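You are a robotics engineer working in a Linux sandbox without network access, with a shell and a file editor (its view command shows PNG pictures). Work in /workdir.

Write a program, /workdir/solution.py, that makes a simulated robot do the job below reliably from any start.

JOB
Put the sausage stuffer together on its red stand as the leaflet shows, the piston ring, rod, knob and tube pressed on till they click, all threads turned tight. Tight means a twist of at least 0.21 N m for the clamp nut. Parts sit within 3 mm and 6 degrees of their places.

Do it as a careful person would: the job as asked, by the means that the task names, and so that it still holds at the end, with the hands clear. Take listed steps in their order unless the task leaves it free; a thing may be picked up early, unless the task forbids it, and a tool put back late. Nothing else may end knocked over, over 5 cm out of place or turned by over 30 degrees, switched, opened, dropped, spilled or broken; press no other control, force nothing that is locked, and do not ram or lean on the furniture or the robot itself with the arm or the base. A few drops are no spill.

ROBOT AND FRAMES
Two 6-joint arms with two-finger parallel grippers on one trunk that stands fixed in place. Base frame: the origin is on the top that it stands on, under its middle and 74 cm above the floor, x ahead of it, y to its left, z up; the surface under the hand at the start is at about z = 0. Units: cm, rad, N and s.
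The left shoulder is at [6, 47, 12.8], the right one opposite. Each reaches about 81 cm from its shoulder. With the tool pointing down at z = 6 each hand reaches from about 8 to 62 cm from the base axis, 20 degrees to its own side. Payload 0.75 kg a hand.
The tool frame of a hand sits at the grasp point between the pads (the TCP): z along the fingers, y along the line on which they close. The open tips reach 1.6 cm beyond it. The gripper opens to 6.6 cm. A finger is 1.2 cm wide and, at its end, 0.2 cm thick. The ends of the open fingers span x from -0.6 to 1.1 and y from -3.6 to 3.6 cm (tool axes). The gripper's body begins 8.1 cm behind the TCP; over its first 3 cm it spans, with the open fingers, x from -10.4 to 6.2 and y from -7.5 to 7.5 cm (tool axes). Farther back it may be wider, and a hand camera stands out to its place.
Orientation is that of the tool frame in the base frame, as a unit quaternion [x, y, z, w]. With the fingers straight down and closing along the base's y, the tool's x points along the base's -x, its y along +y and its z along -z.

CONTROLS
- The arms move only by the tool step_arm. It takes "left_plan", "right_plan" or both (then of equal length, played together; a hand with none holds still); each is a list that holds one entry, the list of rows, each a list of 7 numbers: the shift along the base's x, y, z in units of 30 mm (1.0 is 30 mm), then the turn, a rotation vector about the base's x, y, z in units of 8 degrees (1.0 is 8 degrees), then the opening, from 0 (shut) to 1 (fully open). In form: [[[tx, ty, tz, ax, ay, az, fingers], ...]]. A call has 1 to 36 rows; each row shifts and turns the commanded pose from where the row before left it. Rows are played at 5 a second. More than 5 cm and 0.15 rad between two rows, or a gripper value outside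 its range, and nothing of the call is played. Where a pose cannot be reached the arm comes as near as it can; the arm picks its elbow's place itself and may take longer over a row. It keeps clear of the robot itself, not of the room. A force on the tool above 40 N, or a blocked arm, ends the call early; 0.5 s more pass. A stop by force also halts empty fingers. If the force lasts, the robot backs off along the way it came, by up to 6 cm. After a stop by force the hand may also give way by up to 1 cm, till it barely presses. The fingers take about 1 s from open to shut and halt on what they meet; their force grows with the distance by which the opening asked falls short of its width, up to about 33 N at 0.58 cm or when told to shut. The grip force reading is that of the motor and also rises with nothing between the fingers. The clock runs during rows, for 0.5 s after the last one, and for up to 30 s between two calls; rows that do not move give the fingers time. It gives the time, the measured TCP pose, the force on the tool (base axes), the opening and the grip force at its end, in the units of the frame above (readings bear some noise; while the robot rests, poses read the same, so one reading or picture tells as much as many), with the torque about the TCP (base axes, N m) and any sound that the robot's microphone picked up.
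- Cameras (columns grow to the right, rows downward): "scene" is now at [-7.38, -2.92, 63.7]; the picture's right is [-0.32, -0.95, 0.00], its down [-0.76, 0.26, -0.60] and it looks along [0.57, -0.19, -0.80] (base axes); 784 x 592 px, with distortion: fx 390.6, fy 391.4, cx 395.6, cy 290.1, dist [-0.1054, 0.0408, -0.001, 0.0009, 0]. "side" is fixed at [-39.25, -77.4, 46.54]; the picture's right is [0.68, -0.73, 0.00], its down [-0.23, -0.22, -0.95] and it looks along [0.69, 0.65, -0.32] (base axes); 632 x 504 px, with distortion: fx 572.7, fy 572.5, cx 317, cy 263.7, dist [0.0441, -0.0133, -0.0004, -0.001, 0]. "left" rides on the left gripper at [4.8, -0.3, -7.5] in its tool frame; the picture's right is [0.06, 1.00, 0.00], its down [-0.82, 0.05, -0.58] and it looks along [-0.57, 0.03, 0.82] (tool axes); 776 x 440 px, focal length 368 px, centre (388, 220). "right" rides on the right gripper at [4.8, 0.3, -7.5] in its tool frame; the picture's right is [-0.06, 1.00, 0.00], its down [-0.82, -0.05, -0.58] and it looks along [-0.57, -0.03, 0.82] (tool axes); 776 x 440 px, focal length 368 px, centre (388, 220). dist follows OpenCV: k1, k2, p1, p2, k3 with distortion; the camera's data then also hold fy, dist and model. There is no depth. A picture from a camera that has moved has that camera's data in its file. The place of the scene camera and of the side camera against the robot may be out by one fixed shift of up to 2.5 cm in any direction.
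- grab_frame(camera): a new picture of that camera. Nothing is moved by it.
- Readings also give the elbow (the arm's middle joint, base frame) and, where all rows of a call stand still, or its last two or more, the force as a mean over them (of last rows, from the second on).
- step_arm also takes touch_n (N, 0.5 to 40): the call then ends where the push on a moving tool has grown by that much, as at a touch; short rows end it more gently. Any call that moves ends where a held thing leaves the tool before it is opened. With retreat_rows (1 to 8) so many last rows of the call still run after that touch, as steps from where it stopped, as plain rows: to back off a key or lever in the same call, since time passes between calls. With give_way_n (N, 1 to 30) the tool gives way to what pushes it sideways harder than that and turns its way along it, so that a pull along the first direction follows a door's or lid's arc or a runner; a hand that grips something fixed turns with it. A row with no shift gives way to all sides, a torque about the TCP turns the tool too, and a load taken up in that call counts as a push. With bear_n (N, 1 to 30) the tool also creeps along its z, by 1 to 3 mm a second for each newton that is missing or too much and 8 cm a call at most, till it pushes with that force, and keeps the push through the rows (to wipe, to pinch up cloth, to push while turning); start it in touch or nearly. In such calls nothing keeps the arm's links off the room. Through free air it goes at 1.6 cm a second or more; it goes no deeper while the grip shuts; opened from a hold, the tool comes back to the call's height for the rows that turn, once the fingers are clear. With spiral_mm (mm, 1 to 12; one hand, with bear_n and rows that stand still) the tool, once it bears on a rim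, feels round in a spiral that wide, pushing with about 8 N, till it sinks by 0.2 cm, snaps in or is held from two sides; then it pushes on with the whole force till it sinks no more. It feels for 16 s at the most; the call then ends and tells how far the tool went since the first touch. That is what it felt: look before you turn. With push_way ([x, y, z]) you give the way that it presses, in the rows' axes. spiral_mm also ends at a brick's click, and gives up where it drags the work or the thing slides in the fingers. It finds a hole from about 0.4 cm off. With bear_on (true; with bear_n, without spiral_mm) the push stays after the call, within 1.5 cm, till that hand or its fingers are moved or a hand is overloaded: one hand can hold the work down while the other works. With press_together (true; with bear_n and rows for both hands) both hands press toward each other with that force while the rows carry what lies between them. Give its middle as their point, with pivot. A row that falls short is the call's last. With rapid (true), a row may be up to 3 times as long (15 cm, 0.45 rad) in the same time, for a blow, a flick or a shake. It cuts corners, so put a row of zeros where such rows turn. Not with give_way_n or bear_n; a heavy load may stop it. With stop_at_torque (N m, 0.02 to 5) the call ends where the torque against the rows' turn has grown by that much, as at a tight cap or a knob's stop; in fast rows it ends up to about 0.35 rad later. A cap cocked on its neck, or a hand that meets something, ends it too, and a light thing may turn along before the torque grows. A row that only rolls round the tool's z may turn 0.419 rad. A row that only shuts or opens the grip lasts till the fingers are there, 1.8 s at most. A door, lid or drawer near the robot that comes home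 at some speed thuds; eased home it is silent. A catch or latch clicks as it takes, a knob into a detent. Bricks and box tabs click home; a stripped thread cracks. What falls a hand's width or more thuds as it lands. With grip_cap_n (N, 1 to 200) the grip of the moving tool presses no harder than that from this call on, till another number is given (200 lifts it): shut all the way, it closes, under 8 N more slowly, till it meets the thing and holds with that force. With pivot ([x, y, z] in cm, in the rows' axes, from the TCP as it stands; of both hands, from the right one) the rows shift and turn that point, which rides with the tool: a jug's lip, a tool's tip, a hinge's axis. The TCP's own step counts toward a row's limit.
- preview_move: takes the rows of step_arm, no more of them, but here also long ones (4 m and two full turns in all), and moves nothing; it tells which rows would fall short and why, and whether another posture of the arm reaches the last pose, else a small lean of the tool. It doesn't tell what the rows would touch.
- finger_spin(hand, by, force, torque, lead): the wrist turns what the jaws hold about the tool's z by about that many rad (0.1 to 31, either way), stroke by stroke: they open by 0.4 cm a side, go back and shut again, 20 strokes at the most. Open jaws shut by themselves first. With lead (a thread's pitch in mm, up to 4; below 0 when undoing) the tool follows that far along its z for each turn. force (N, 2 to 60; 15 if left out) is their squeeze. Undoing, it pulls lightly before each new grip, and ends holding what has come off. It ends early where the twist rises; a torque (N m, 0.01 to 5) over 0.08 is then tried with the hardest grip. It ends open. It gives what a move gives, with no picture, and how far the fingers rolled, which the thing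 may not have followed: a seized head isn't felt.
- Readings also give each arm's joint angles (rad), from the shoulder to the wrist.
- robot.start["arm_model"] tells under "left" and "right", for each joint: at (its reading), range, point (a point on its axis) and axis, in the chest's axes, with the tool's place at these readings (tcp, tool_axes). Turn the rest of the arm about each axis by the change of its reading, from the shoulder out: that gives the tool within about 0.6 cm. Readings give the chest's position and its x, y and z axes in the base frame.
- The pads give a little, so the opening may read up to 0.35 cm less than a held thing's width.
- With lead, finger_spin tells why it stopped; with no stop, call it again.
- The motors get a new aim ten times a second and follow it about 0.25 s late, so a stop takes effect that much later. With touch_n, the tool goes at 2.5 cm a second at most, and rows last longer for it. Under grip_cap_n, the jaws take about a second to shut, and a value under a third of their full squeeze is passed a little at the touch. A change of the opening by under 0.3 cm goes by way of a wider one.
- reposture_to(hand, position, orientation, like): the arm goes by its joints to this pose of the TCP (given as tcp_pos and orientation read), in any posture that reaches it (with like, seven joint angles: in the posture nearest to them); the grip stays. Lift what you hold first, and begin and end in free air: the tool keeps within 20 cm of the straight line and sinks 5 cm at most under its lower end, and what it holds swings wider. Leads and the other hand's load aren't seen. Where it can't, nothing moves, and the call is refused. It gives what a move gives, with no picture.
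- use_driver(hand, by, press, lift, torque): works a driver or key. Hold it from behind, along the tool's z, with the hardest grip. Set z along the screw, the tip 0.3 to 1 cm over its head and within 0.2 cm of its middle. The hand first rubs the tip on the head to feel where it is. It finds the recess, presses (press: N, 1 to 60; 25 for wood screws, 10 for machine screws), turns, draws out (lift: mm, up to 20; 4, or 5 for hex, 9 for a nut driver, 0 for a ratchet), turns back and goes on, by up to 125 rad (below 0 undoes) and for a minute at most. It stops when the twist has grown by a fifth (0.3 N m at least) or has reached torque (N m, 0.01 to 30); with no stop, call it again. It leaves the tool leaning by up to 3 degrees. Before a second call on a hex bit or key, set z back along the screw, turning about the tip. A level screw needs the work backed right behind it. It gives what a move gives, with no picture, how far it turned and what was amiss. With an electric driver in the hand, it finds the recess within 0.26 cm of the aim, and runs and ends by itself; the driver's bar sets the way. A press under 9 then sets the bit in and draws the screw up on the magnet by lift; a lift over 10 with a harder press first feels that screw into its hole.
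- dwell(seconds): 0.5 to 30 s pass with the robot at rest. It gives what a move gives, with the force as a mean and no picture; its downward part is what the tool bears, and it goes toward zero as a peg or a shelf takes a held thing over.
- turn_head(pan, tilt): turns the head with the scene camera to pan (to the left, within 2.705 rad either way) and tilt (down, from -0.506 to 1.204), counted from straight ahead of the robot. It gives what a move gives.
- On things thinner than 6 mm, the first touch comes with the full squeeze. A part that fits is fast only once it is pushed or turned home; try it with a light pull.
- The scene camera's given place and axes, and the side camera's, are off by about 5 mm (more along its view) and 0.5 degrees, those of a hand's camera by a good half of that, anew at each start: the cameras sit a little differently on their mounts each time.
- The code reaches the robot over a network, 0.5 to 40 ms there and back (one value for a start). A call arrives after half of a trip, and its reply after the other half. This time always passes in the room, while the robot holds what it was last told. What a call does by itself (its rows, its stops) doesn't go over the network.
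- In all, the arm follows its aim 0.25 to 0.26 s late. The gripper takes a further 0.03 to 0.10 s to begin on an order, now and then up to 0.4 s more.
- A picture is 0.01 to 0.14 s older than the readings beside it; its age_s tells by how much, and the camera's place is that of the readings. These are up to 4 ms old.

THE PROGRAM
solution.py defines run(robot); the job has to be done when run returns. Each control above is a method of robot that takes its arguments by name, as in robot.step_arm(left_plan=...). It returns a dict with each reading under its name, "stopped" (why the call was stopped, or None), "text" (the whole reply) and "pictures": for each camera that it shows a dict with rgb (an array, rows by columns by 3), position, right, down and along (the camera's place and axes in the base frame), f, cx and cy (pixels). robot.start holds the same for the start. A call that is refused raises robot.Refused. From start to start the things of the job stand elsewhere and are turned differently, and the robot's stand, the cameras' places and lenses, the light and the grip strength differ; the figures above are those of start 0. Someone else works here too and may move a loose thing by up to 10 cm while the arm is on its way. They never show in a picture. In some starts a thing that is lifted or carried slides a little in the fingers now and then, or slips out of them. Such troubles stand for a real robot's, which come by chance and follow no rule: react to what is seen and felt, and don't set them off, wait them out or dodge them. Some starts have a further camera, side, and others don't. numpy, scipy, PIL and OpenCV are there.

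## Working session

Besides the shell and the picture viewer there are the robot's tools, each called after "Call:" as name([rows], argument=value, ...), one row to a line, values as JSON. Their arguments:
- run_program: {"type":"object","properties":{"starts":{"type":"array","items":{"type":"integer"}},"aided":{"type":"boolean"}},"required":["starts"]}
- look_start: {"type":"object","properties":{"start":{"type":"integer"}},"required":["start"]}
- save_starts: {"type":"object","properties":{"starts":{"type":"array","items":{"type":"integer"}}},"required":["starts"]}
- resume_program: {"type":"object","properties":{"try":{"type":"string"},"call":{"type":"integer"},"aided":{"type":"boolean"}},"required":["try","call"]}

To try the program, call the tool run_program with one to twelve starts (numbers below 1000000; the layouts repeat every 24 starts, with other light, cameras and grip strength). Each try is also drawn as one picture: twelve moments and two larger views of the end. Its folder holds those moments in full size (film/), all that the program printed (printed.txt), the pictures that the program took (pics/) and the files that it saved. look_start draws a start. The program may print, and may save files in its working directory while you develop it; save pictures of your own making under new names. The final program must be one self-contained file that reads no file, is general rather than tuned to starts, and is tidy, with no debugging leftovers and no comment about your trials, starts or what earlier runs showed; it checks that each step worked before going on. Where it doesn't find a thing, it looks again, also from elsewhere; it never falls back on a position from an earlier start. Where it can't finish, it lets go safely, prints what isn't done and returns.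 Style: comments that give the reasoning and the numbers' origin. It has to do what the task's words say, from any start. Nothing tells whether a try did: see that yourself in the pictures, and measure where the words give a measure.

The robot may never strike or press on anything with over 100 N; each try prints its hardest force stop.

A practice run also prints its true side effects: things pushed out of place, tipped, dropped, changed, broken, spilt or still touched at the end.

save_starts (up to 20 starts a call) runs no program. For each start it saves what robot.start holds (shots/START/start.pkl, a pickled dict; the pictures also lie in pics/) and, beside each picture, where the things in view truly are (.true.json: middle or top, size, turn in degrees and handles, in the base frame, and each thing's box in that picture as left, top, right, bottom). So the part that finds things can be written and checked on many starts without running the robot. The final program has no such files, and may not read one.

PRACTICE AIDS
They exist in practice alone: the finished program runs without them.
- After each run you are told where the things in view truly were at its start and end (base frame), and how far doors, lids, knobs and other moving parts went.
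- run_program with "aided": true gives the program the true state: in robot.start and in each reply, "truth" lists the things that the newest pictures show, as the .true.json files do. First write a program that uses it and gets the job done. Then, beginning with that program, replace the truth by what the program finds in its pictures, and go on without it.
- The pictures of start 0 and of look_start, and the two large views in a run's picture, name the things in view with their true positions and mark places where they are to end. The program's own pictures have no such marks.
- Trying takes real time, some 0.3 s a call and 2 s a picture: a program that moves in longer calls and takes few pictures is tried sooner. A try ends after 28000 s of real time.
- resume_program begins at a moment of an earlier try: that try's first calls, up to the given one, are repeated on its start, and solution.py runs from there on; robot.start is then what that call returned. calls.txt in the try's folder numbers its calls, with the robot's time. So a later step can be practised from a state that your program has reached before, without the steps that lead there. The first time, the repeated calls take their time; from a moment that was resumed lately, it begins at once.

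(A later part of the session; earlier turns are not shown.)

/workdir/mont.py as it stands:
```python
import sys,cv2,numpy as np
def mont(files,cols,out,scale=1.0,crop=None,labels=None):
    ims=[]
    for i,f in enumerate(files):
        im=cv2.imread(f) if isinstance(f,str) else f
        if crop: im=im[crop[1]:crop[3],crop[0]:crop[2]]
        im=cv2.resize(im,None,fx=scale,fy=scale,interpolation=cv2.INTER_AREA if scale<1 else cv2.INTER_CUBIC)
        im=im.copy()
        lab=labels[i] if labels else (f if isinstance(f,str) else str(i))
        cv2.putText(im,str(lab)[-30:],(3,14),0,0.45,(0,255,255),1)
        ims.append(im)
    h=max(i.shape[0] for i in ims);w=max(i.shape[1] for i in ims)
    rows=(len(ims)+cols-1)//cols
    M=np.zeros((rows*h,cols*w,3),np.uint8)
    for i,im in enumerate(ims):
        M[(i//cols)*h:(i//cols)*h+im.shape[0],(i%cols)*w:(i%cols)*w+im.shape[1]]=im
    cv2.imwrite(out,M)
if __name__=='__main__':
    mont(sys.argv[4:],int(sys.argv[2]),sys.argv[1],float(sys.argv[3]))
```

```bash
cd /workdir; cat > dev/kin.py <<'E'
import numpy as np
from scipy.spatial.transform import Rotation as Ro
def rot(v): return Ro.from_rotvec(v).as_matrix()
def rv(R): return Ro.from_matrix(R).as_rotvec()
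J6=[0,1,3,4,5,6]
class Kin:
    def __init__(s,m,chest):
        s.at=np.array(m['at'])[J6]; s.pt=np.array(m['point'])[J6]+chest; s.ax=np.array(m['axis'])[J6]
        s.ax/=np.linalg.norm(s.ax,axis=1)[:,None]
        s.p=np.array(m['tcp'])+chest; s.R=Ro.from_matrix(np.array(m['tool_axes']).T).as_matrix()
    def fk(s,q):
        R=np.eye(3);t=np.zeros(3);A=[];P=[]
        for i in range(6):
            A.append(R@s.ax[i]);P.append(R@s.pt[i]+t)
            Ri=rot(s.ax[i]*(q[i]-s.at[i])); t=t+R@(s.pt[i]-Ri@s.pt[i]); R=R@Ri
        p=R@s.p+t
        J=np.array([np.r_[np.cross(a,p-c),a] for a,c in zip(A,P)]).T
        return p,R@s.R,J
    def ik(s,p,R,q):
        q=np.array(q,float)
        for i in range(20):
            a,B,J=s.fk(q); e=np.r_[p-a,rv(R@B.T)]
            q+=np.linalg.solve(J,e)
            if np.abs(e).max()<1e-7:break
        return q
E
python3 - <<'E'
import pickle,sys;sys.path.insert(0,'dev')
from kin import *
np.set_printoptions(precision=1,suppress=True,linewidth=200,sign=' ',floatmode='fixed')
L=pickle.load(open('runs/004_start0/log.pkl','rb'))
K=Kin(L[0]['r']['arm_model']['right'],np.array(L[0]['r']['chest position']))
prev=None
for e in L:
    if e['kind']!='move':continue
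    r=e['r'];q=np.array(r['right_joint angles'])[J6]
    p=np.array(r['right_tcp_pos']);R=Ro.from_quat(r['right_orientation']).as_matrix()
    qm=K.ik(p,R,q);qc=K.ik(e['cp'],e['cR'],q)
    _,_,J=K.fk(qm);J=J.copy();J[:3]/=100
    tau=J.T@np.r_[r['right_force'],r['right_ft_torque']]
    if prev is None:prev=qc
    print('dcmd',(qc-prev)*1e3,'c-m',(qc-qm)*1e3,'mm',(e['cp']-p)*10,'tau',tau*10,'fk',(K.fk(q)[0]-p)*10)
    prev=qc
E
```

```text
dcmd [ 0.0  0.0  0.0  0.0  0.0  0.0] c-m [ -0.6  12.8 -23.1   1.4   3.2  -0.3] mm [ 3.2  3.3  1.9] tau [-3.6 11.7 41.6 -2.3 27.2 -0.4] fk [ 0.4 -0.6  0.5]
dcmd [-3.7  5.2 -6.7 -0.0  1.6 -3.7] c-m [ -4.2  11.3 -23.2   1.4   4.8  -2.0] mm [ 3.8  1.9  2.5] tau [-1.7 10.3 45.0 -1.2 30.7  0.1] fk [-0.1 -0.5 -0.6]
dcmd [-3.7  5.2 -6.8 -0.0  1.6 -3.7] c-m [ -6.2  10.9 -21.7   1.4   6.6  -6.0] mm [ 3.9  0.9  2.2] tau [  1.4  10.8  36.9   0.8  23.7   0.7] fk [-0.1 -0.1  0.4]
dcmd [-3.6  5.2 -6.9 -0.0  1.6 -3.6] c-m [ -6.7  12.6 -23.3   2.9   7.9  -8.2] mm [ 4.0  1.1  2.0] tau [  2.8  12.5  46.1   1.1  29.3   0.2] fk [-0.2 -0.3 -0.4]
dcmd [-3.6  5.3 -6.9 -0.0  1.7 -3.6] c-m [ -5.6  13.7 -24.4   1.5   9.3  -5.3] mm [ 3.9  1.2  1.9] tau [  3.7  10.9  41.1   2.0  25.5   0.2] fk [-0.5 -0.0  0.4]
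dcmd [-3.6  5.3 -7.0 -0.0  1.7 -3.6] c-m [ -5.0  12.7 -21.8   1.4  13.4  -4.7] mm [ 2.8  0.4  1.5] tau [  4.3  15.6  43.7   1.9  23.5   0.5] fk [ 0.1 -0.4 -0.3]
dcmd [-3.6  5.3 -7.1 -0.0  1.8 -3.6] c-m [ -5.1  14.0 -23.7   1.4  13.9  -4.8] mm [ 3.1  0.6  1.5] tau [  1.7  10.9  39.0   0.7  22.9   0.2] fk [ 0.1 -0.2  0.0]
dcmd [-3.5  5.4 -7.2 -0.0  1.8 -3.5] c-m [ -3.1  12.8 -22.5   1.3  14.0  -2.8] mm [ 2.3  0.9  1.6] tau [  1.9  15.1  45.6   0.8  24.3   0.2] fk [-0.2 -0.2 -0.1]
dcmd [-3.5  5.4 -7.3 -0.0  1.8 -3.5] c-m [ -3.7  14.1 -25.0   1.3  15.1  -5.5] mm [ 2.7  0.9  1.8] tau [  4.9  16.0  49.1   2.3  26.8   0.3] fk [ 0.3 -0.4  0.2]
dcmd [ 3.5 -5.4  7.3  0.0 -1.8  3.5] c-m [ -0.1   8.4 -17.0   1.3  12.9  -1.8] mm [ 0.6  0.9  1.7] tau [ 0.4  2.4 19.5 -0.0 12.0  0.0] fk [ 0.2 -0.4  0.1]
dcmd [ 3.5 -5.4  7.2  0.0 -1.8  3.5] c-m [  1.5   3.0 -10.4   1.3  11.7   1.7] mm [-0.9  0.3  1.9] tau [ -2.2 -15.6 -25.6  -1.3 -10.9   0.2] fk [ 0.1 -0.4  0.3]
dcmd [ 3.6 -5.3  7.1  0.0 -1.8  3.6] c-m [ 3.5 -3.7 -5.0  1.5  7.3  3.8] mm [-2.1  0.3  2.9] tau [ -0.6  -9.9 -23.4  -0.1 -13.3  -0.0] fk [-0.3  0.0  0.1]
dcmd [ 3.6 -5.3  7.0  0.0 -1.7  3.6] c-m [ 4.0 -8.6 -6.0  0.2  6.1  6.1] mm [-2.3  0.0  5.1] tau [ -3.5  -9.3 -35.0  -1.8 -20.7  -0.1] fk [-0.4  0.1 -0.0]
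dcmd [ 3.6 -5.3  6.9  0.0 -1.7  3.6] c-m [  3.3 -13.8  -6.3   1.7   4.6   5.6] mm [-2.6 -0.3  7.2] tau [ -4.1  -9.4 -39.6  -2.2 -22.9  -0.4] fk [-0.2 -0.1  0.0]
dcmd [ 3.6 -5.2  6.9  0.0 -1.6  3.6] c-m [  1.7 -18.5  -6.3   1.7   3.6   4.0] mm [-2.5 -1.1  9.0] tau [ -3.3  -9.3 -42.7  -1.9 -24.8  -0.3] fk [-0.5  0.1 -0.2]
dcmd [ 3.7 -5.2  6.8  0.0 -1.6  3.7] c-m [  3.5 -23.0  -4.3   0.2   1.8   3.6] mm [-3.2 -1.2 10.1] tau [ -2.7  -3.6 -43.8  -1.4 -29.1  -0.1] fk [-0.3 -0.6 -0.1]
dcmd [ 3.7 -5.2  6.7  0.0 -1.6  3.7] c-m [  1.8 -22.0  -4.9   1.5   2.9   2.1] mm [-2.9 -1.5  9.9] tau [ -0.1  -5.0 -43.7  -0.5 -28.2  -0.6] fk [-0.3  0.0  0.2]
dcmd [ 3.7  5.2 -6.7  0.0  1.6  3.7] c-m [  0.2 -16.8 -11.1   1.4   3.8   0.5] mm [-1.4 -0.9  9.7] tau [ 2.0 11.3 -2.5  0.3 -8.0 -0.4] fk [-0.2 -0.0 -0.0]
dcmd [ 3.7  5.2 -6.8  0.0  1.6  3.7] c-m [ -0.4 -11.7 -17.0   1.2   4.7  -0.2] mm [-0.2 -0.1  9.5] tau [-0.7 14.0 12.1 -0.5  3.1 -0.7] fk [ 0.2 -0.4 -0.2]
dcmd [ 3.6  5.2 -6.9  0.0  1.6  3.6] c-m [  1.2  -5.1 -21.3   1.3   7.9   1.4] mm [ 0.0  1.0  8.2] tau [-7.1 12.8 19.4 -3.9  8.9 -0.1] fk [ 0.0 -0.6  0.4]
dcmd [ 3.6  5.3 -6.9  0.0  1.7  3.6] c-m [  3.1  -0.2 -27.0   1.2   8.8   5.4] mm [ 0.4  2.5  8.0] tau [ 0.3 14.4 29.2  0.4 15.4 -0.3] fk [-0.1 -0.5  0.2]
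dcmd [ 3.6  5.3 -7.0  0.0  1.7  3.6] c-m [  0.4   4.5 -24.3   1.3   9.9   2.6] mm [ 1.2  1.8  5.4] tau [-2.5 15.4 37.0 -0.8 18.7 -0.1] fk [-0.4 -0.5 -0.1]
dcmd [ 3.6  5.3 -7.1  0.0  1.8  3.6] c-m [  0.6  10.0 -20.8   1.5  12.1   2.9] mm [ 1.0  1.8  2.2] tau [-2.5 13.2 41.5 -1.0 22.1 -0.6] fk [-0.2 -0.4  0.6]
dcmd [ 3.5  5.4 -7.2  0.0  1.8  3.5] c-m [  0.1  13.9 -22.3   1.5  12.5   2.4] mm [ 1.6  2.2  1.1] tau [-2.2 15.9 48.1 -1.1 25.6 -0.5] fk [-0.2 -0.3 -0.0]
dcmd [ 3.5  5.4 -7.3  0.0  1.8  3.5] c-m [  1.8  12.2 -20.1   0.1  10.7   1.8] mm [ 1.2  2.3  1.1] tau [-1.9 15.6 46.2 -1.0 24.7 -0.2] fk [-0.2 -0.1 -0.4]
dcmd [-3.5 -5.4  7.3 -0.0 -1.8 -3.5] c-m [ -1.9   6.6 -12.5   0.1   8.8  -1.9] mm [ 1.2  0.2  1.1] tau [ 0.6  1.0 16.5  0.5 11.0 -0.2] fk [-0.2 -0.2 -0.4]
dcmd [-3.5 -5.4  7.2 -0.0 -1.8 -3.5] c-m [-5.1  0.1 -3.9  1.5  5.2 -4.8] mm [ 0.9 -1.5  1.1] tau [  4.0  -9.8 -12.6   2.0  -4.7  -0.3] fk [-0.2 -0.2 -0.4]
dcmd [-3.6 -5.3  7.1 -0.0 -1.8 -3.6] c-m [-5.1 -5.8 -1.2  1.3  2.7 -4.9] mm [ 0.4 -2.1  2.6] tau [  2.9 -12.0 -30.1   1.7 -15.4   0.2] fk [-0.1 -0.4 -0.4]
dcmd [-3.6 -5.3  7.0 -0.0 -1.7 -3.6] c-m [ -3.1 -10.4  -1.3  -0.2   3.1  -3.1] mm [-0.5 -2.3  4.4] tau [  5.2 -14.4 -35.2   2.4 -16.4   0.2] fk [-0.8 -0.1 -0.6]
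dcmd [-3.6 -5.3  6.9 -0.0 -1.7 -3.6] c-m [ -4.7 -13.3  -1.8   1.3   5.2  -4.5] mm [-0.8 -3.1  5.7] tau [  3.7  -8.3 -37.1   1.8 -21.7  -0.0] fk [-0.0 -0.0 -0.2]
dcmd [-3.6 -5.2  6.9 -0.0 -1.6 -3.6] c-m [ -2.9 -19.9  -6.8   1.2   5.5  -2.7] mm [-1.5 -2.8  9.7] tau [  4.5  -9.5 -42.1   1.8 -24.5  -0.1] fk [-0.2  0.0 -0.3]
dcmd [-3.7 -5.2  6.8 -0.0 -1.6 -3.7] c-m [ -3.7 -23.7  -6.3   2.7   4.6  -5.2] mm [-1.8 -3.1 11.0] tau [  3.0  -6.1 -44.6   1.2 -28.4   0.4] fk [-0.2 -0.2 -0.3]
dcmd [-3.7 -5.2  6.7 -0.0 -1.6 -3.7] c-m [ -3.2 -26.6   0.4   1.3   2.1  -5.0] mm [-2.4 -3.8 10.1] tau [  3.3  -0.8 -40.0   1.6 -29.8   0.1] fk [-0.4 -0.1  0.4]
dcmd [ 0.0  1.5 -8.7  0.0  7.2  0.0] c-m [ -2.5 -24.6  -9.0   1.3   9.5  -4.3] mm [-2.5 -3.5 12.1] tau [  1.3   0.3 -32.8   0.7 -26.1   0.2] fk [-0.1 -0.5 -0.2]
dcmd [ 0.0  1.5 -8.8  0.0  7.3  0.0] c-m [ -1.6 -21.8 -19.2   1.4  14.1  -3.3] mm [-2.1 -2.6 14.0] tau [ 5.4 21.2  8.5  2.5 -8.8 -0.2] fk [-0.1 -0.0 -0.3]
dcmd [ 0.0  1.6 -8.9  0.0  7.3  0.0] c-m [ -1.1 -19.7 -24.4   1.4  14.4  -2.8] mm [-1.6 -1.8 14.7] tau [-0.9 26.4 21.1 -0.2 -1.8  0.6] fk [-0.5 -0.1  0.3]
dcmd [ 0.0  1.7 -9.0  0.0  7.3  0.0] c-m [ -0.7 -17.8 -24.6  -0.1  14.1  -2.7] mm [-1.3 -1.7 14.0] tau [ 1.7 22.5 18.8  0.9 -1.5  0.2] fk [-0.2 -0.1  0.2]
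dcmd [ 0.0  1.7 -9.1  0.0  7.4  0.0] c-m [ -1.4 -16.7 -21.9   1.4  11.8  -3.1] mm [-1.2 -1.6 12.8] tau [  3.0  26.3  27.7   1.4   3.0   0.5] fk [-0.1  0.1 -0.0]
dcmd [ 0.0  1.8 -9.2  0.0  7.4  0.0] c-m [ -1.4 -13.7 -24.2   1.4  13.9  -3.1] mm [-1.0 -1.4 12.3] tau [  3.6  22.2  23.1   1.8   2.2   0.2] fk [-0.2 -0.0 -0.5]
dcmd [ 0.0  1.9 -9.3  0.0  7.5  0.0] c-m [ -1.4 -12.1 -24.9   1.4  13.0  -3.1] mm [-0.7 -1.1 11.9] tau [ 0.7 19.8 25.1  0.0  5.0 -0.1] fk [-0.2  0.0 -0.2]
dcmd [ 0.0  1.9 -9.4  0.0  7.5  0.0] c-m [ -1.1  -9.9 -23.2   1.4  11.8  -2.7] mm [-0.6 -0.8 10.5] tau [  1.0  23.0  28.8   0.2   6.0   0.4] fk [-0.3  0.1 -0.4]
dcmd [-0.0 -1.9  9.4 -0.0 -7.5 -0.0] c-m [ -1.3 -10.8 -11.6   1.4   4.0  -2.9] mm [-0.6 -0.9  7.5] tau [  1.5   5.2 -11.8   0.7 -10.0   0.1] fk [-0.2  0.1  0.2]
dcmd [-0.0 -1.9  9.3 -0.0 -7.5 -0.0] c-m [ -1.5 -11.6  -5.0   1.4   3.9  -3.1] mm [-1.2 -1.6  5.9] tau [  1.9 -10.4 -39.3   0.9 -22.1  -0.1] fk [-0.3 -0.1  0.0]
dcmd [-0.0 -1.8  9.2 -0.0 -7.4 -0.0] c-m [ -1.3 -13.5  -4.9   1.4   2.8  -3.0] mm [-1.3 -1.6  6.6] tau [ -3.1 -10.2 -40.8  -1.2 -23.0   0.3] fk [-0.4 -0.1 -0.2]
dcmd [-0.0 -1.7  9.1 -0.0 -7.4 -0.0] c-m [ -1.6 -16.1  -4.2   1.4   1.9  -3.3] mm [-1.4 -1.9  7.4] tau [ -0.4 -13.8 -41.6  -0.2 -21.5   0.1] fk [-0.1  0.0 -0.1]
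dcmd [-0.0 -1.7  9.0 -0.0 -7.3 -0.0] c-m [ -1.4 -17.4  -3.2   1.4   2.2  -3.2] mm [-1.7 -2.1  7.6] tau [ -2.7 -10.5 -41.5  -1.6 -23.1  -0.1] fk [-0.3 -0.1 -0.5]
dcmd [-0.0 -1.6  8.9 -0.0 -7.3 -0.0] c-m [ -1.4 -19.8   0.7   1.4   0.7  -3.2] mm [-2.1 -2.5  7.4] tau [  0.9 -10.0 -40.7   0.3 -22.8  -0.1] fk [-0.4 -0.2 -0.8]
dcmd [-0.0 -1.5  8.8 -0.0 -7.3 -0.0] c-m [ -1.3 -18.5  -4.0   1.4   4.2  -3.0] mm [-2.0 -2.3  8.3] tau [ -1.4  -2.3 -37.7  -1.0 -24.9  -0.3] fk [-0.3 -0.0  0.6]
dcmd [-0.0 -1.5  8.7 -0.0 -7.2 -0.0] c-m [ -1.4 -20.1  -1.3   1.4   3.0  -3.2] mm [-2.2 -2.6  8.1] tau [  1.5  -6.1 -41.4   0.6 -25.5   0.1] fk [-0.3 -0.1  0.3]
dcmd [  1.5  -2.1 -44.4 -12.4  28.3 -15.8] c-m [ -0.1 -23.0 -24.3  -0.8  15.0  -5.1] mm [-2.2 -2.5 15.9] tau [-4.0 23.9 18.2 -1.0 -2.8 -0.1] fk [-0.2 -0.1 -0.1]
dcmd [ 18.7  80.2 -78.8 -42.5  35.7  20.7] c-m [ -1.0  13.8 -27.4   0.2  20.4   0.5] mm [ 1.3  1.0  2.5] tau [-4.9 13.2 46.6 -0.2 27.3 -0.8] fk [ 0.2 -0.2 -0.5]
dcmd [  40.2 -134.3  186.6   18.6  -63.5   61.1] c-m [ -1.0 -28.4   1.8  10.6   3.0   3.0] mm [-4.7 -2.7  9.8] tau [ -2.6  -4.7 -43.0  -3.5 -27.1  -0.1] fk [ 0.1 -0.0 -0.0]
dcmd [-59.3  59.0 -97.2  56.8 -26.8 -75.0] c-m [ -6.3  16.2 -27.1   7.8   8.7 -10.7] mm [ 3.8  2.5  1.8] tau [ 1.2 13.9 43.9 -0.1 29.1  0.6] fk [-0.0 -0.4 -0.0]
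dcmd [  4.2  37.1 -37.1 -60.6  70.4  -3.9] c-m [ -1.8  11.8 -18.8  -2.4  11.6  -5.5] mm [ 2.2  0.6  0.9] tau [-6.0 15.9 45.8 -1.3 24.4  0.0] fk [ 0.1 -0.3 -0.3]
dcmd [ -1.6 -70.7  79.9  62.0 -31.4   7.0] c-m [ -3.0 -28.1   1.5   7.4   3.2   0.6] mm [-3.9 -3.5 10.1] tau [ -3.1  -3.7 -41.9  -1.7 -26.9   0.2] fk [-0.5 -0.5 -0.1]
dcmd [  1.6 -33.7  24.7 -13.3 -59.5 -47.8] c-m [ -0.7 -29.2   4.4  -2.4  -6.3  -5.6] mm [-2.3 -3.4  9.8] tau [  1.7  -7.4 -44.8   2.0 -27.8   0.4] fk [ 0.0 -0.2 -0.3]
dcmd [ -30.0  171.4 -217.0   22.1  175.2  -40.3] c-m [ -4.6  11.4 -20.2   3.7  14.1  -9.6] mm [ 1.9  0.2  1.3] tau [ 1.5 13.6 45.8 -0.7 27.0  0.6] fk [-0.4  0.0 -0.1]
dcmd [ 33.2  14.4 -22.8 -66.9  -9.9  65.6] c-m [ -0.0  11.9 -21.6  -1.9   5.6   0.9] mm [ 2.6  2.2  1.3] tau [-4.6 14.3 44.9 -0.6 31.6 -0.5] fk [ 0.4 -0.6  0.2]
dcmd [  32.0 -171.5  228.3   19.4 -142.9   92.0] c-m [  0.5 -25.7   4.0   8.9  -5.2   2.5] mm [-3.9 -1.3  8.5] tau [  1.8  -7.0 -44.3  -0.3 -27.3  -0.5] fk [-0.4  0.1 -0.5]
dcmd [-51.9  43.4 -83.0  11.8 115.4 -66.0] c-m [ -4.5  10.8 -12.3   2.3   9.2  -9.5] mm [ 1.9  0.2 -0.5] tau [  1.8  14.8  43.5   0.3  22.8   0.8] fk [ 0.1 -0.4  0.1]
dcmd [  36.5  148.0 -177.6  -59.1   70.2  -20.4] c-m [  0.4   9.7 -15.5  -1.8  10.0  -6.0] mm [ 1.0  0.9  0.5] tau [-5.7 13.6 44.5 -0.6 27.1  0.3] fk [-0.4  0.1 -0.3]
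dcmd [-25.7 -99.1 112.2   5.1 -59.9 -32.1] c-m [ -7.8 -25.4   0.6   5.1   2.1  -6.6] mm [-2.0 -4.9  9.6] tau [  2.4  -9.4 -44.9  -0.5 -28.5   0.5] fk [-0.1 -0.4  0.1]
dcmd [ 49.4  29.7  -7.4  30.0 -30.3 139.8] c-m [ 0.1  4.9 -4.2  6.5 -9.3  3.6] mm [ 1.2  3.2 -0.8] tau [-4.5  9.6 32.1 -2.6 23.0 -0.2] fk [ 0.0 -0.8 -0.5]
dcmd [ -21.4 -118.7  148.9   44.8  -97.1 -122.0] c-m [ -4.2 -23.5   0.1   5.8   0.9  -6.5] mm [-2.4 -3.2  8.9] tau [  0.3  -4.3 -45.5  -0.6 -29.9   0.3] fk [ 0.1 -0.3 -0.0]
dcmd [  12.9  108.8 -122.4  -29.5   99.6   32.6] c-m [  1.6  12.1 -18.4   2.0  12.9   0.7] mm [ 0.4  1.9  0.6] tau [-2.2 11.9 44.1  0.0 25.5 -0.7] fk [ 0.0 -0.5  0.0]
dcmd [-40.3 -32.5  63.3 -13.8  -5.6 -41.7] c-m [ -5.1 -20.1   2.5  -3.0   6.2  -5.6] mm [-1.5 -5.1  7.1] tau [  3.2  -7.2 -39.4   2.1 -26.7   0.0] fk [-0.5 -0.1  0.0]
dcmd [ 12.9 -37.7   3.9 -30.9  -3.8  19.5] c-m [  2.1 -24.9  -0.8  -2.7   5.0   1.7] mm [-3.6 -3.3  9.6] tau [ -0.8  -5.6 -43.8  -1.1 -28.5  -0.8] fk [-0.0 -0.5 -0.1]
dcmd [ 37.2 -36.2  74.9  59.1 -59.6  68.7] c-m [  3.4 -25.4  -0.2   7.1   1.7   2.7] mm [-4.8 -1.3  9.5] tau [ -1.3  -6.5 -45.1  -1.7 -27.6  -0.2] fk [-0.7 -0.1  0.2]
dcmd [-100.0   63.9 -122.9   44.9   70.6 -126.5] c-m [-3.4  7.3 -9.9  4.8  6.4 -2.5] mm [ 1.1  0.5  0.1] tau [ 1.0 16.3 46.1 -1.0 23.9  0.5] fk [ 0.1 -0.4  0.2]
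dcmd [ 72.6  61.3 -54.7 -90.4  25.0 125.5] c-m [  3.2  11.0 -15.2  -1.5  12.6   5.3] mm [ 0.1  1.5  0.1] tau [-1.8 17.9 48.0  0.8 25.7 -0.7] fk [ 0.1 -0.4 -0.0]
dcmd [  40.4 -103.4  150.9  -15.2  -82.8   -1.6] c-m [  4.3 -28.3   2.0  -1.9   4.8   0.3] mm [-4.6 -3.3 10.1] tau [ -0.4  -6.7 -44.3  -1.0 -27.6  -0.2] fk [-0.4 -0.2  0.2]
dcmd [ -80.5   84.2 -122.1  131.0   47.6  -85.0] c-m [ -4.3  15.0 -25.4  10.0  15.5  -4.9] mm [ 1.7  1.9  1.6] tau [ 2.9 15.7 45.9 -0.9 25.4  0.2] fk [-0.4 -0.3  0.2]
dcmd [ 73.4 -79.8  96.9 -48.1 -32.1  91.3] c-m [  6.1 -23.6  -1.6  -5.4   2.5   7.9] mm [-3.7 -2.2  9.3] tau [  2.2  -3.6 -43.7   2.7 -28.9  -0.7] fk [-0.3 -0.4 -0.1]
dcmd [-55.2   1.9  43.6 -48.8 -63.0 -93.0] c-m [ -1.3 -19.4  -7.9  -4.2   6.1   0.4] mm [-1.1 -3.0  9.8] tau [  5.1  -5.2 -42.2   3.1 -26.8  -0.1] fk [ 0.1 -0.3 -0.4]
dcmd [ 13.6  25.8 -55.1  11.3  64.2 117.6] c-m [  0.6   7.2 -28.9   6.4  17.2   1.0] mm [ 0.1  2.2  5.7] tau [-2.4 13.8 30.2 -0.5 12.1 -0.1] fk [-0.4 -0.2 -0.4]
dcmd [  4.8  59.1 -69.1 -39.2  78.6 -53.7] c-m [  3.1  20.1 -30.3  -4.1  20.4  -6.8] mm [ 1.8  2.5  1.1] tau [-3.0 12.8 43.4  0.6 23.8  0.2] fk [-0.3 -0.1  0.2]
dcmd [-14.2 -67.1  24.5  55.0 -36.9  47.9] c-m [ -0.9 -22.1  -8.8   4.6   4.9   5.8] mm [-2.9 -2.2 10.9] tau [  0.9  -4.5 -43.9  -0.5 -29.4   0.2] fk [-0.2 -0.2  0.3]
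dcmd [ -31.0  102.8 -123.5   26.6   42.3  -97.3] c-m [ -1.6   9.4 -17.0   1.9   6.9  -3.7] mm [ 1.8  1.3  1.1] tau [  6.7  16.4  45.5   2.2  25.4   0.4] fk [ 0.2 -0.6  0.3]
dcmd [  25.5 -151.8  256.3  -53.9 -213.7   37.8] c-m [  2.3 -25.7  -0.3  -1.8   0.2   1.3] mm [-3.1 -2.3 10.1] tau [ -1.8  -2.9 -42.0  -0.7 -27.7  -0.6] fk [-0.4  0.2 -0.2]
dcmd [ 148.3 -120.4  211.8   26.2   -7.7  142.5] c-m [ -4.7 -20.1   3.3   7.4  -0.1  -4.0] mm [-1.8 -2.6  5.8] tau [ -0.0   0.3 -36.6  -1.2 -26.2  -0.2] fk [ 0.2 -0.3 -0.2]
dcmd [-273.6  389.2 -541.4  243.1  419.5 -182.0] c-m [ -2.6  11.5 -19.3   7.2  15.6  -1.3] mm [ 0.9  0.5  1.2] tau [ 7.6 14.1 44.4 -3.0 25.0  0.6] fk [-0.0 -0.6  0.3]
dcmd [ 663.0 -581.9  828.9 -497.1 -578.1  579.5] c-m [ -2.9 -13.3   1.8   5.4  -6.0   2.2] mm [-0.4 -0.7  3.1] tau [  3.1  -1.9 -38.5  -3.6 -20.2  -0.4] fk [-0.4 -0.3 -0.1]
dcmd [ -549.5    89.0  -176.2   253.6   151.3 -1168.6] c-m [  7.5  17.3 -20.2  -8.1   9.2   3.5] mm [ 2.4  3.2  0.8] tau [ 4.1  7.4 39.6  1.5 17.8 -0.1] fk [ 0.4 -0.7 -0.0]
dcmd [-187.6   46.5  -48.6   -0.5    1.9 -798.5] c-m [  6.8  10.7 -14.8 -11.9  -0.3   3.8] mm [ 3.5  2.0  1.0] tau [-1.3  4.3 35.6 -0.1 18.3  0.5] fk [-0.2 -0.4 -0.3]
dcmd [ 213.8  401.7 -537.4 -270.2  375.8 -227.9] c-m [ 11.1   2.7  -7.5 -21.8  -3.4  -3.7] mm [ 1.3  1.9  1.6] tau [-8.6 10.3 39.8  2.5 22.2  0.0] fk [ 0.2 -0.7 -0.3]
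dcmd [-283.1 -315.4  441.3  270.0 -366.4 -190.6] c-m [  3.6 -27.0   7.1  -9.4 -13.8  -0.1] mm [-1.4 -1.5  7.2] tau [  0.0  -2.5 -39.9  -0.6 -23.6   0.8] fk [ 0.2 -0.5  0.1]
dcmd [ -30.8  112.6 -136.6   -0.1   23.7 -379.9] c-m [  5.7  -1.1  -1.4 -14.2 -13.8   0.3] mm [ 2.8  0.7  0.8] tau [  4.7  10.5  42.8   3.0  22.8   0.2] fk [-0.0  0.2 -0.3]
dcmd [ 253.3  298.0 -449.3  -19.0  500.6 1379.2] c-m [  4.0  10.7 -15.2  -5.9   7.7   1.4] mm [ 1.0  1.7 -0.2] tau [-1.7 10.4 41.2 -0.9 24.2  0.3] fk [ 0.1  0.1 -0.3]
dcmd [ 244.4 -242.2  377.0   20.4 -484.1 1649.4] c-m [ -9.1 -31.3   4.9  13.2  -5.2  -4.0] mm [-1.2 -3.6 10.9] tau [ -0.0  -3.7 -42.7   0.6 -28.1  -0.7] fk [ 0.3 -0.3  0.5]
dcmd [ -43.0  227.1 -326.3   -0.1   98.8  567.9] c-m [-11.7  -0.9  -7.7  18.7  -3.2  -1.0] mm [ 2.2  0.3  2.6] tau [ 1.2  6.2 25.1  1.7 20.8 -0.5] fk [-0.1 -0.4  0.1]
dcmd [-282.2 -274.4  361.0  274.6 -303.1   78.8] c-m [ -8.4 -39.4  17.5  18.2 -16.6  -8.3] mm [-3.7 -3.0 12.4] tau [ -5.1  -5.8 -47.8   3.0 -32.6   0.1] fk [-0.4  0.0  0.3]
dcmd [  231.7   566.8 -1009.0  -274.6   658.5   220.0] c-m [ -4.6  -9.3  11.4  18.3 -11.6   8.6] mm [-0.4  0.8  1.6] tau [ 1.0 16.5 25.6  1.5 27.7 -1.1] fk [-0.4  0.2  0.2]
dcmd [-274.7 -456.8  862.2  354.1 -358.0 -985.1] c-m [ -7.3 -34.3   8.8  15.1   5.5 -11.8] mm [-5.5 -4.3 12.3] tau [ -9.5  -0.8 -43.1   2.2 -37.1   0.7] fk [-0.4 -0.1 -0.3]
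dcmd [  -5149.4  177669.1 -353282.6 -167517.4  120089.0  247678.9] c-m [  -5099.8  177419.3 -352844.6 -167616.6  119710.4  247940.4] mm [24.6 -8.2 34.1] tau [17.0 15.9 42.7 -3.3 31.2  0.9] fk [ 0.1 -0.1  0.0]
dcmd [   5570.4 -177910.9  353268.1  167163.4 -119879.2 -248118.3] c-m [-142.1  183.3 -338.3   95.4  352.8 -492.0] mm [ 22.5 -12.4  35.8] tau [ -1.7  -6.5 -43.9  -2.7 -23.7  -0.2] fk [-0.2 -0.1 -0.6]
dcmd [ -26.9  -63.1  685.6   -0.1 -622.5  -27.4] c-m [-145.1  136.2 -257.1  103.1  345.4 -549.2] mm [26.8 -9.5 28.9] tau [  2.3 -16.7 -18.7   1.2   0.1   0.3] fk [-0.3 -0.1  0.2]
dcmd [-178.4 -134.8  136.5   -0.4   -1.3 -701.9] c-m [ -16.5  139.2 -258.2 -113.7  325.2 -338.0] mm [24.5 -9.1 34.7] tau [  2.3   0.4 -28.9   2.7 -21.8  -0.3] fk [-0.2 -0.1  0.1]
dcmd [ 230.2  344.4 -385.5    0.5   40.5 1277.3] c-m [-172.4   88.3 -246.0  227.9  272.6 -621.9] mm [25.3 -2.0 33.8] tau [-9.0  7.5 40.3  1.2 20.8  0.1] fk [-0.4 -0.1  0.1]
dcmd [ 320.6 -278.6  574.0 -386.3 -332.1  -32.7] c-m [-203.7   -5.3 -192.3  296.0  191.8 -794.4] mm [24.7 -4.8 34.5] tau [  9.1  -0.7 -35.6  -5.5 -17.7   0.5] fk [ 0.0 -0.2  0.1]
dcmd [ -20.2 -279.2  368.2 -214.7 -252.9 -180.3] c-m [-226.3  -13.2 -211.6  442.4  165.2 -984.1] mm [25.7 -6.1 32.0] tau [ 15.0   1.2 -26.6  -2.5 -16.2   0.5] fk [-0.0 -0.3  0.1]
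dcmd [ 160.4  631.8 -665.6   80.8  443.0  699.3] c-m [-171.0  -56.7 -133.3  241.4   88.0 -683.1] mm [24.6 -3.6 31.2] tau [-7.0  1.9 34.8  9.6 16.5 -0.1] fk [-0.0 -0.5 -0.1]
```

```bash
cd /workdir; python3 - <<'E'
import cv2,pickle
from mont import mont
L=pickle.load(open('runs/004_start0/log.pkl','rb'))
ims=[cv2.rotate(e['pic']['rgb'][...,::-1].copy(),cv2.ROTATE_180) for e in L if e['kind']=='pic']
mont(ims,4,'v/a.png',0.6)
E
grep -i -n -E "STOP|short" runs/004_start0/printed.txt | cut -c1-300
```

```text
(no output)
```

View /workdir/v/a.png

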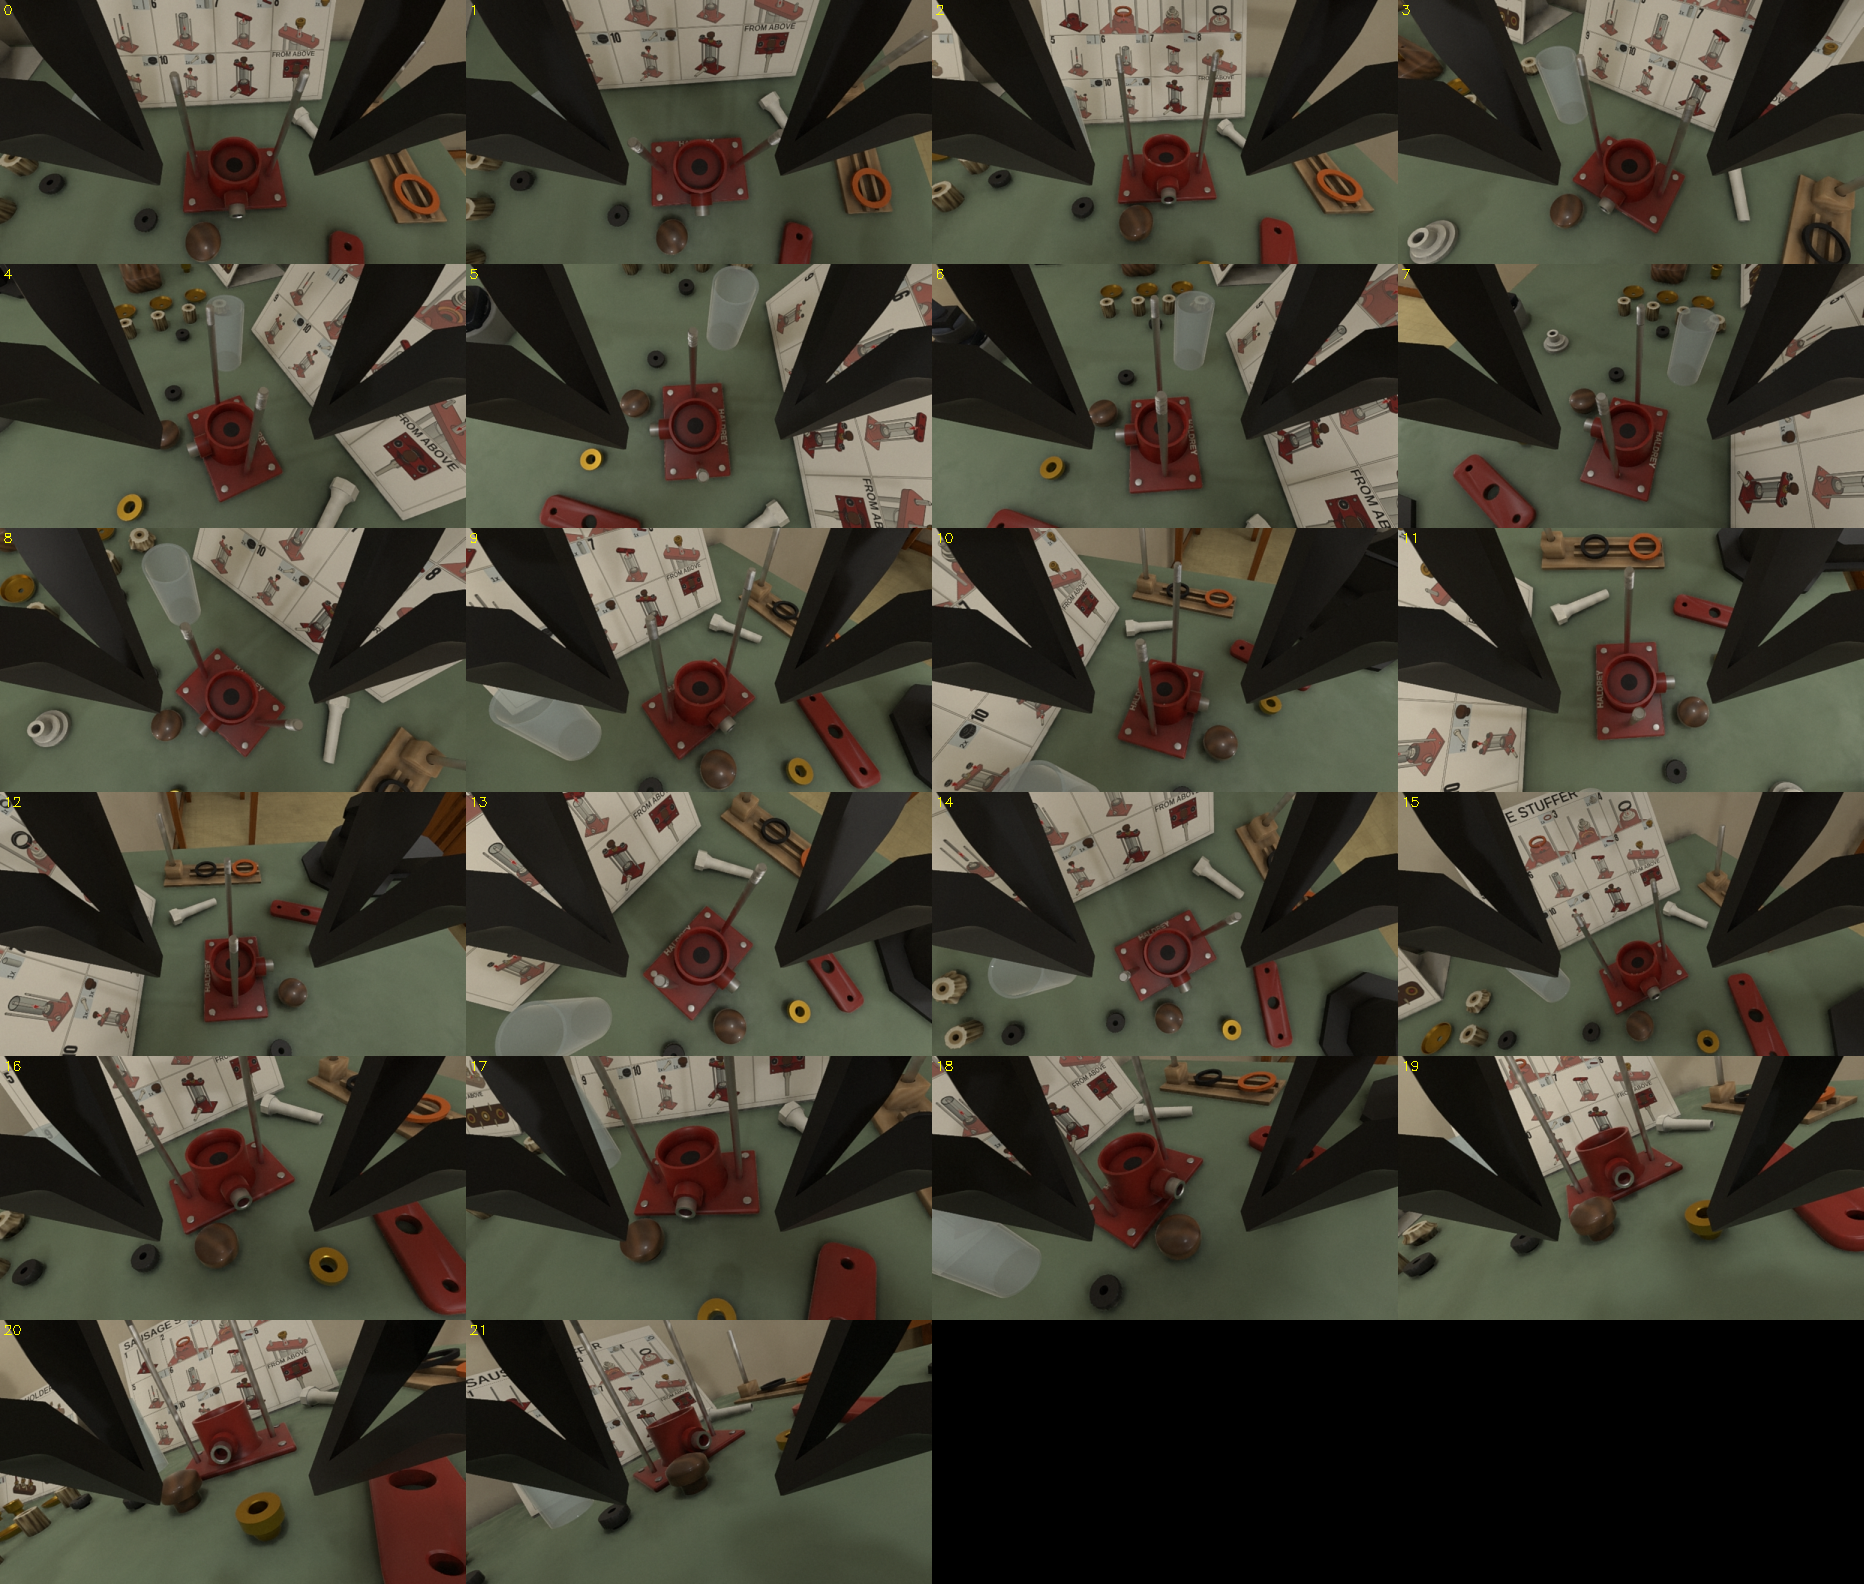

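```bash
cd /workdir; cat > dev/exp_base.py <<'E'
import numpy as np, cv2, pickle, os, time
from scipy.spatial.transform import Rotation as Ro
np.set_printoptions(precision=2,suppress=True,linewidth=200)
def rot(v): return Ro.from_rotvec(v).as_matrix()
def rv(R): return Ro.from_matrix(R).as_rotvec()
DOWN=np.diag([-1.,1,-1])
def ori(yaw=0,pitch=0,roll=0):
    return rot([0,0,np.radians(yaw)])@rot([0,-np.radians(pitch),0])@rot([np.radians(roll),0,0])@DOWN
J6=[0,1,3,4,5,6]
class Kin:
    def __init__(s,m,chest):
        s.at=np.array(m['at'])[J6]; s.pt=np.array(m['point'])[J6]+chest; s.ax=np.array(m['axis'])[J6]
        s.ax/=np.linalg.norm(s.ax,axis=1)[:,None]; s.lim=np.array(m['range'])[J6]
        s.p=np.array(m['tcp'])+chest; s.R=Ro.from_matrix(np.array(m['tool_axes']).T).as_matrix()
    def fk(s,q):
        R=np.eye(3);t=np.zeros(3);A=[];P=[]
        for i in range(6):
            A.append(R@s.ax[i]);P.append(R@s.pt[i]+t)
            Ri=rot(s.ax[i]*(q[i]-s.at[i])); t=t+R@(s.pt[i]-Ri@s.pt[i]); R=R@Ri
        p=R@s.p+t
        J=np.array([np.r_[np.cross(a,p-c),a] for a,c in zip(A,P)]).T
        return p,R@s.R,J
    def ik(s,p,R,q):
        q=np.array(q,float)
        for i in range(40):
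            a,B,J=s.fk(q); e=np.r_[p-a,rv(R@B.T)]
            d=np.linalg.solve(J,e); q+=d*min(1,0.3/max(1e-9,np.abs(d).max()))
            if np.abs(e).max()<1e-5:return q
        return None
LOG=[]
def lite(r): return {k:v for k,v in r.items() if k!='pictures'}
class X:
    def __init__(s,robot,hand='right'):
        s.robot=robot; s.h=hand; s.r=robot.start; s.g=1.0
        s.K=Kin(s.r['arm_model'][hand],np.array(s.r['chest position']))
        s.band=np.array([3.5,17,10,4,5,4])*1e-3; s.slack=np.zeros(6)
        LOG.append(dict(kind='start',hand=hand,r=lite(s.r)))
    def pose(s):
        return np.array(s.r[s.h+'_tcp_pos']),Ro.from_quat(s.r[s.h+'_orientation']).as_matrix()
    def q(s):
        return np.array(s.r[s.h+'_joint angles'])[J6]
    def go(s,p,R=None,g=None,v=2.5,w=0.11,still=0,tol=0.0012,**kw):
        if g is not None: s.g=g
        p0,R0=s.pose(); q0=s.K.ik(p0,R0,s.q())
        if R is None: R=R0
        d=np.array(p)-p0; a=rv(R@R0.T)
        n=int(max(np.linalg.norm(d)/v,np.linalg.norm(a)/w))+1
        q=q0; sl=s.slack.copy(); cp,cR,_=s.K.fk(q0+sl); rows=[]; ref=q0.copy()
        for k in range(1,n+1):
            q=s.K.ik(p0+d*k/n,rot(a*k/n)@R0,q)
            if q is None or (q<s.K.lim[:,0]).any() or (q>s.K.lim[:,1]).any():
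                print('unreachable',p,q); return False
            mv=np.abs(q-ref)>tol
            sl=np.where(mv,s.band*np.sign(q-ref),sl); ref=np.where(mv,q,ref)
            P,Q,_=s.K.fk(ref+sl)
            rows.append(list((P-cp)/3)+list(np.degrees(rv(Q@cR.T))/8)+[s.g]); cp,cR=P,Q
        rows+=[[0]*6+[s.g]]*still
        while rows:
            s.r=s.robot.step_arm(**{s.h+'_plan':[rows[:36]]},**kw); rows=rows[36:]
        p1,R1=s.pose(); q1=s.K.ik(p1,R1,s.q())
        LOG.append(dict(kind='move',hand=s.h,q0=q0,q1=q1,qt=q,dc=ref+sl-q0-s.slack,r=lite(s.r),p=np.array(p),R=R))
        s.slack=np.clip(ref+sl-q1,-s.band,s.band)
        if s.r['stopped']: print('STOP',s.r['stopped'])
        return True
    def snap(s,cam=None,tag=''):
        cam=cam or s.h
        r=s.robot.grab_frame(camera=cam)
        LOG.append(dict(kind='pic',cam=cam,tag=tag,pic=r['pictures'][cam],truth=r.get('truth'),r=lite(s.r)))
        return r
    def save(s):
        pickle.dump(LOG,open('log.pkl','wb'))
E
cat dev/exp_base.py - > solution.py <<'E'
def run(robot):
    x=X(robot); l=X(robot,'left'); t0=time.time()
    def fine(a,p,R,n=3,**kw):
        for i in range(n):
            if not a.go(p,R,**kw): return False
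            P,Q=a.pose(); print(i,(P-p)*10,np.degrees(rv(Q@R.T)))
        return True
    fine(l,[25,30,36],ori(-90,50))
    fine(x,[25,-5,28],ori(0))
    for g,yaws in ((1.0,(0,30,60,90,120,150)),(0.0,(150,120,90,45,0)),(0.5,(-45,-90))):
        for yaw in yaws:
            if fine(x,[25,-5,28],ori(yaw),2,g=g,still=2):
                l.r=x.r; l.snap(tag=f'grip {g} {yaw}')
        x.snap(tag=f'fingers {g}')
    fine(x,[25,-5,28],ori(0),g=1.0)
    for yaw,pitch in ((90,45),(90,80)):
        if fine(x,[25,-3,32],ori(yaw,pitch),1):
            l.r=x.r; l.snap(tag=f'grip under {pitch}')
    fine(x,[25,-5,28],ori(0),g=1.0)
    x.save()
E
```

```text
(no output)
```

Call:
run_program(starts=[0], aided=true)

```text
start 0: the program ran to its end; ended at 68 s after 58 calls; force stops 0; side effects: none; picture: runs/005_start0/film.png
truly, at the start (base frame, cm): base seal middle [31.4, -47.0, 2.0], turned 89.0 degrees; stuffer barrel middle [42.1, -4.0, 6.3], turned -154.0 degrees; piston middle [14.8, -3.5, 1.7], turned 92.0 degrees; yoke bar middle [20.2, -33.0, 0.6], turned -20.0 degrees; guide bush middle [20.3, -24.4, 1.0], turned 6.0 degrees; piston ring middle [40.7, -47.3, 2.1], turned 89.0 degrees; push rod middle [48.2, -47.5, 8.3], turned 89.0 degrees; clamp nut middle [30.0, -8.6, 0.8], turned -50.0 degrees; clamp nut middle [36.0, 5.9, 0.8], turned 88.0 degrees; palm knob middle [26.8, -16.4, 1.7], turned 33.0 degrees; stuffing tube middle [43.2, -35.6, 1.2], turned -60.0 degrees; walnut base middle [32.4, 41.7, 5.7], turned -90.0 degrees; candle middle [29.9, 67.0, 4.4], turned 90.0 degrees; candle middle [36.9, 67.0, 4.4], turned 90.0 degrees; candle cup middle [45.4, 34.2, 1.6], turned 90.0 degrees; candle middle [43.9, 67.0, 4.4], turned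 90.0 degrees
truly, at the end (base frame, cm): base seal middle [31.4, -47.0, 2.0], turned 89.0 degrees; stuffer barrel middle [42.1, -4.0, 6.3], turned -154.0 degrees; piston middle [14.8, -3.5, 1.7], turned 92.0 degrees; yoke bar middle [20.2, -33.0, 0.6], turned -20.0 degrees; guide bush middle [20.3, -24.4, 1.0], turned 6.0 degrees; piston ring middle [40.7, -47.3, 2.1], turned 89.0 degrees; push rod middle [48.2, -47.5, 8.3], turned 89.0 degrees; clamp nut middle [30.0, -8.6, 0.8], turned -50.0 degrees; clamp nut middle [36.0, 5.9, 0.8], turned 88.0 degrees; palm knob middle [26.8, -16.4, 1.7], turned 33.0 degrees; stuffing tube middle [43.2, -35.6, 1.2], turned -60.0 degrees; antler sleeve middle [25.4, 11.5, 1.7], turned 90.0 degrees; antler sleeve middle [32.4, 11.5, 1.7], turned 140.0 degrees; antler sleeve middle [39.4, 11.5, 1.7], turned -170.0 degrees; drip pan middle [25.4, 19.7, 0.6], turned 90.0 degrees; walnut base middle [32.4, 41.7, 5.7], turned -90.0 degrees
0 [ 2.1  1.3 -2.9] [-0.2   1.12  0.1 ]
1 [-0.9 -0.7  0.5] [-0.48 -0.11 -0.04]
2 [ 0.3 -0.8 -1.3] [-0.12  0.63 -0.38]
0 [-2.8  1.1 -6.9] [-0.69  0.11  0.34]
1 [-0.4  2.4 -1.8] [-0.34 -0.11  0.  ]
2 [ 1.1  1.8 -1.6] [-0.23  0.11 -0.11]
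0 [ 1.1  1.6 -3.3] [-0.34  0.23 -0.11]
1 [ 0.3 -1.2  0.6] [0.   0.   0.23]
0 [-1.5  0.5  1.9] [0.63 0.29 0.13]
1 [-1.1 -1.   1.9] [0.19 0.17 0.13]
0 [ 0.1 -1.5  1.1] [-0.05  0.77 -0.1 ]
1 [ 0.6 -1.8  1. ] [-0.03  0.51  0.26]
0 [ 0.5 -0.8  1.3] [0.08 0.41 0.16]
1 [ 0.  -0.1  0.4] [0.24 0.24 0.16]
0 [ 0.3  0.8 -0.9] [-0.14  0.21 -0.1 ]
1 [ 0.2  0.8 -0.9] [-0.08  0.31  0.25]
0 [ 1.1  0.4 -1.3] [0.02 0.94 0.45]
1 [ 1.3  0.1 -1.2] [-0.16  0.28 -0.13]
0 [-0.2  1.2 -2.1] [-0.06 -0.22 -0.02]
1 [-0.1  0.1  0.4] [ 0.11 -0.03  0.34]
0 [ 0.5 -1.5  3.6] [-0.15 -0.71  0.16]
1 [0.  0.1 0.5] [-0.43 -0.28 -0.41]
0 [ 0.2  1.2 -6. ] [-0.57 -0.08 -0.16]
1 [-1.3  0.2  2. ] [-0.16  0.    0.  ]
0 [ 0.2 -0.5 -1.1] [-0.95 -1.01  0.03]
1 [-0.9  0.  -0.8] [-0.41  0.08 -0.23]
0 [ 0.3 -1.3  4.5] [-0.46 -1.15  0.  ]
1 [-0.8  0.6  1.9] [ 0.23 -0.11 -0.23]
0 [ 0.8 -1.6  0.1] [-0.73 -0.57 -0.18]
1 [-1.3 -0.2  0.1] [-0.41 -0.08 -0.39]
0 [ 0.8 -0.4  3.4] [-0.08 -0.89 -0.4 ]
1 [-0.6  0.4  1.7] [ 0.08 -0.08 -0.16]
0 [-0.7 -1.2 -0.7] [-0.23  1.03 -0.23]
1 [ 1.9  0.7 -1.4] [0.34 0.11 0.11]
2 [0.7 0.5 1.7] [ 0.34 -0.23  0.23]
0 [ 1.1  3.  -9.8] [-1.34  1.14  0.21]
0 [-0.4  0.2  0.6] [ 0.02 -0.11  0.01]
0 [-0.6  1.2  1.3] [-1.6  -1.15  0.57]
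1 [ 1.1  2.8 -6.8] [-1.15  0.57 -0.34]
2 [ 0.8  1.  -4.1] [-0.34  0.34 -0.34]
```

```bash
cd /workdir; cat > dev/show.py <<'E'
import cv2,pickle,sys
sys.path.insert(0,'/workdir')
from mont import mont
import numpy as np
def show(run,cols=3,scale=0.8,idx=None,gamma=1.0,out='/workdir/v/a.png',crop=None):
    L=pickle.load(open(f'{run}/log.pkl','rb'))
    P=[e for e in L if e['kind']=='pic']
    ids=list(range(len(P))) if idx is None else idx
    ims=[]
    for i in ids:
        e=P[i]; im=e['pic']['rgb'][...,::-1].copy()
        if e['cam'] in('left','right'): im=cv2.rotate(im,cv2.ROTATE_180)
        ims.append((255*(im/255.)**gamma).astype(np.uint8))
    mont(ims,cols,out,scale,crop=crop,labels=[f"{i} {P[i].get('tag','')}" for i in ids])
E
python3 -c "
import sys;sys.path.insert(0,'dev')
from show import *
show('runs/005_start0',4,0.62,gamma=0.6)"
```

```text
(no output)
```

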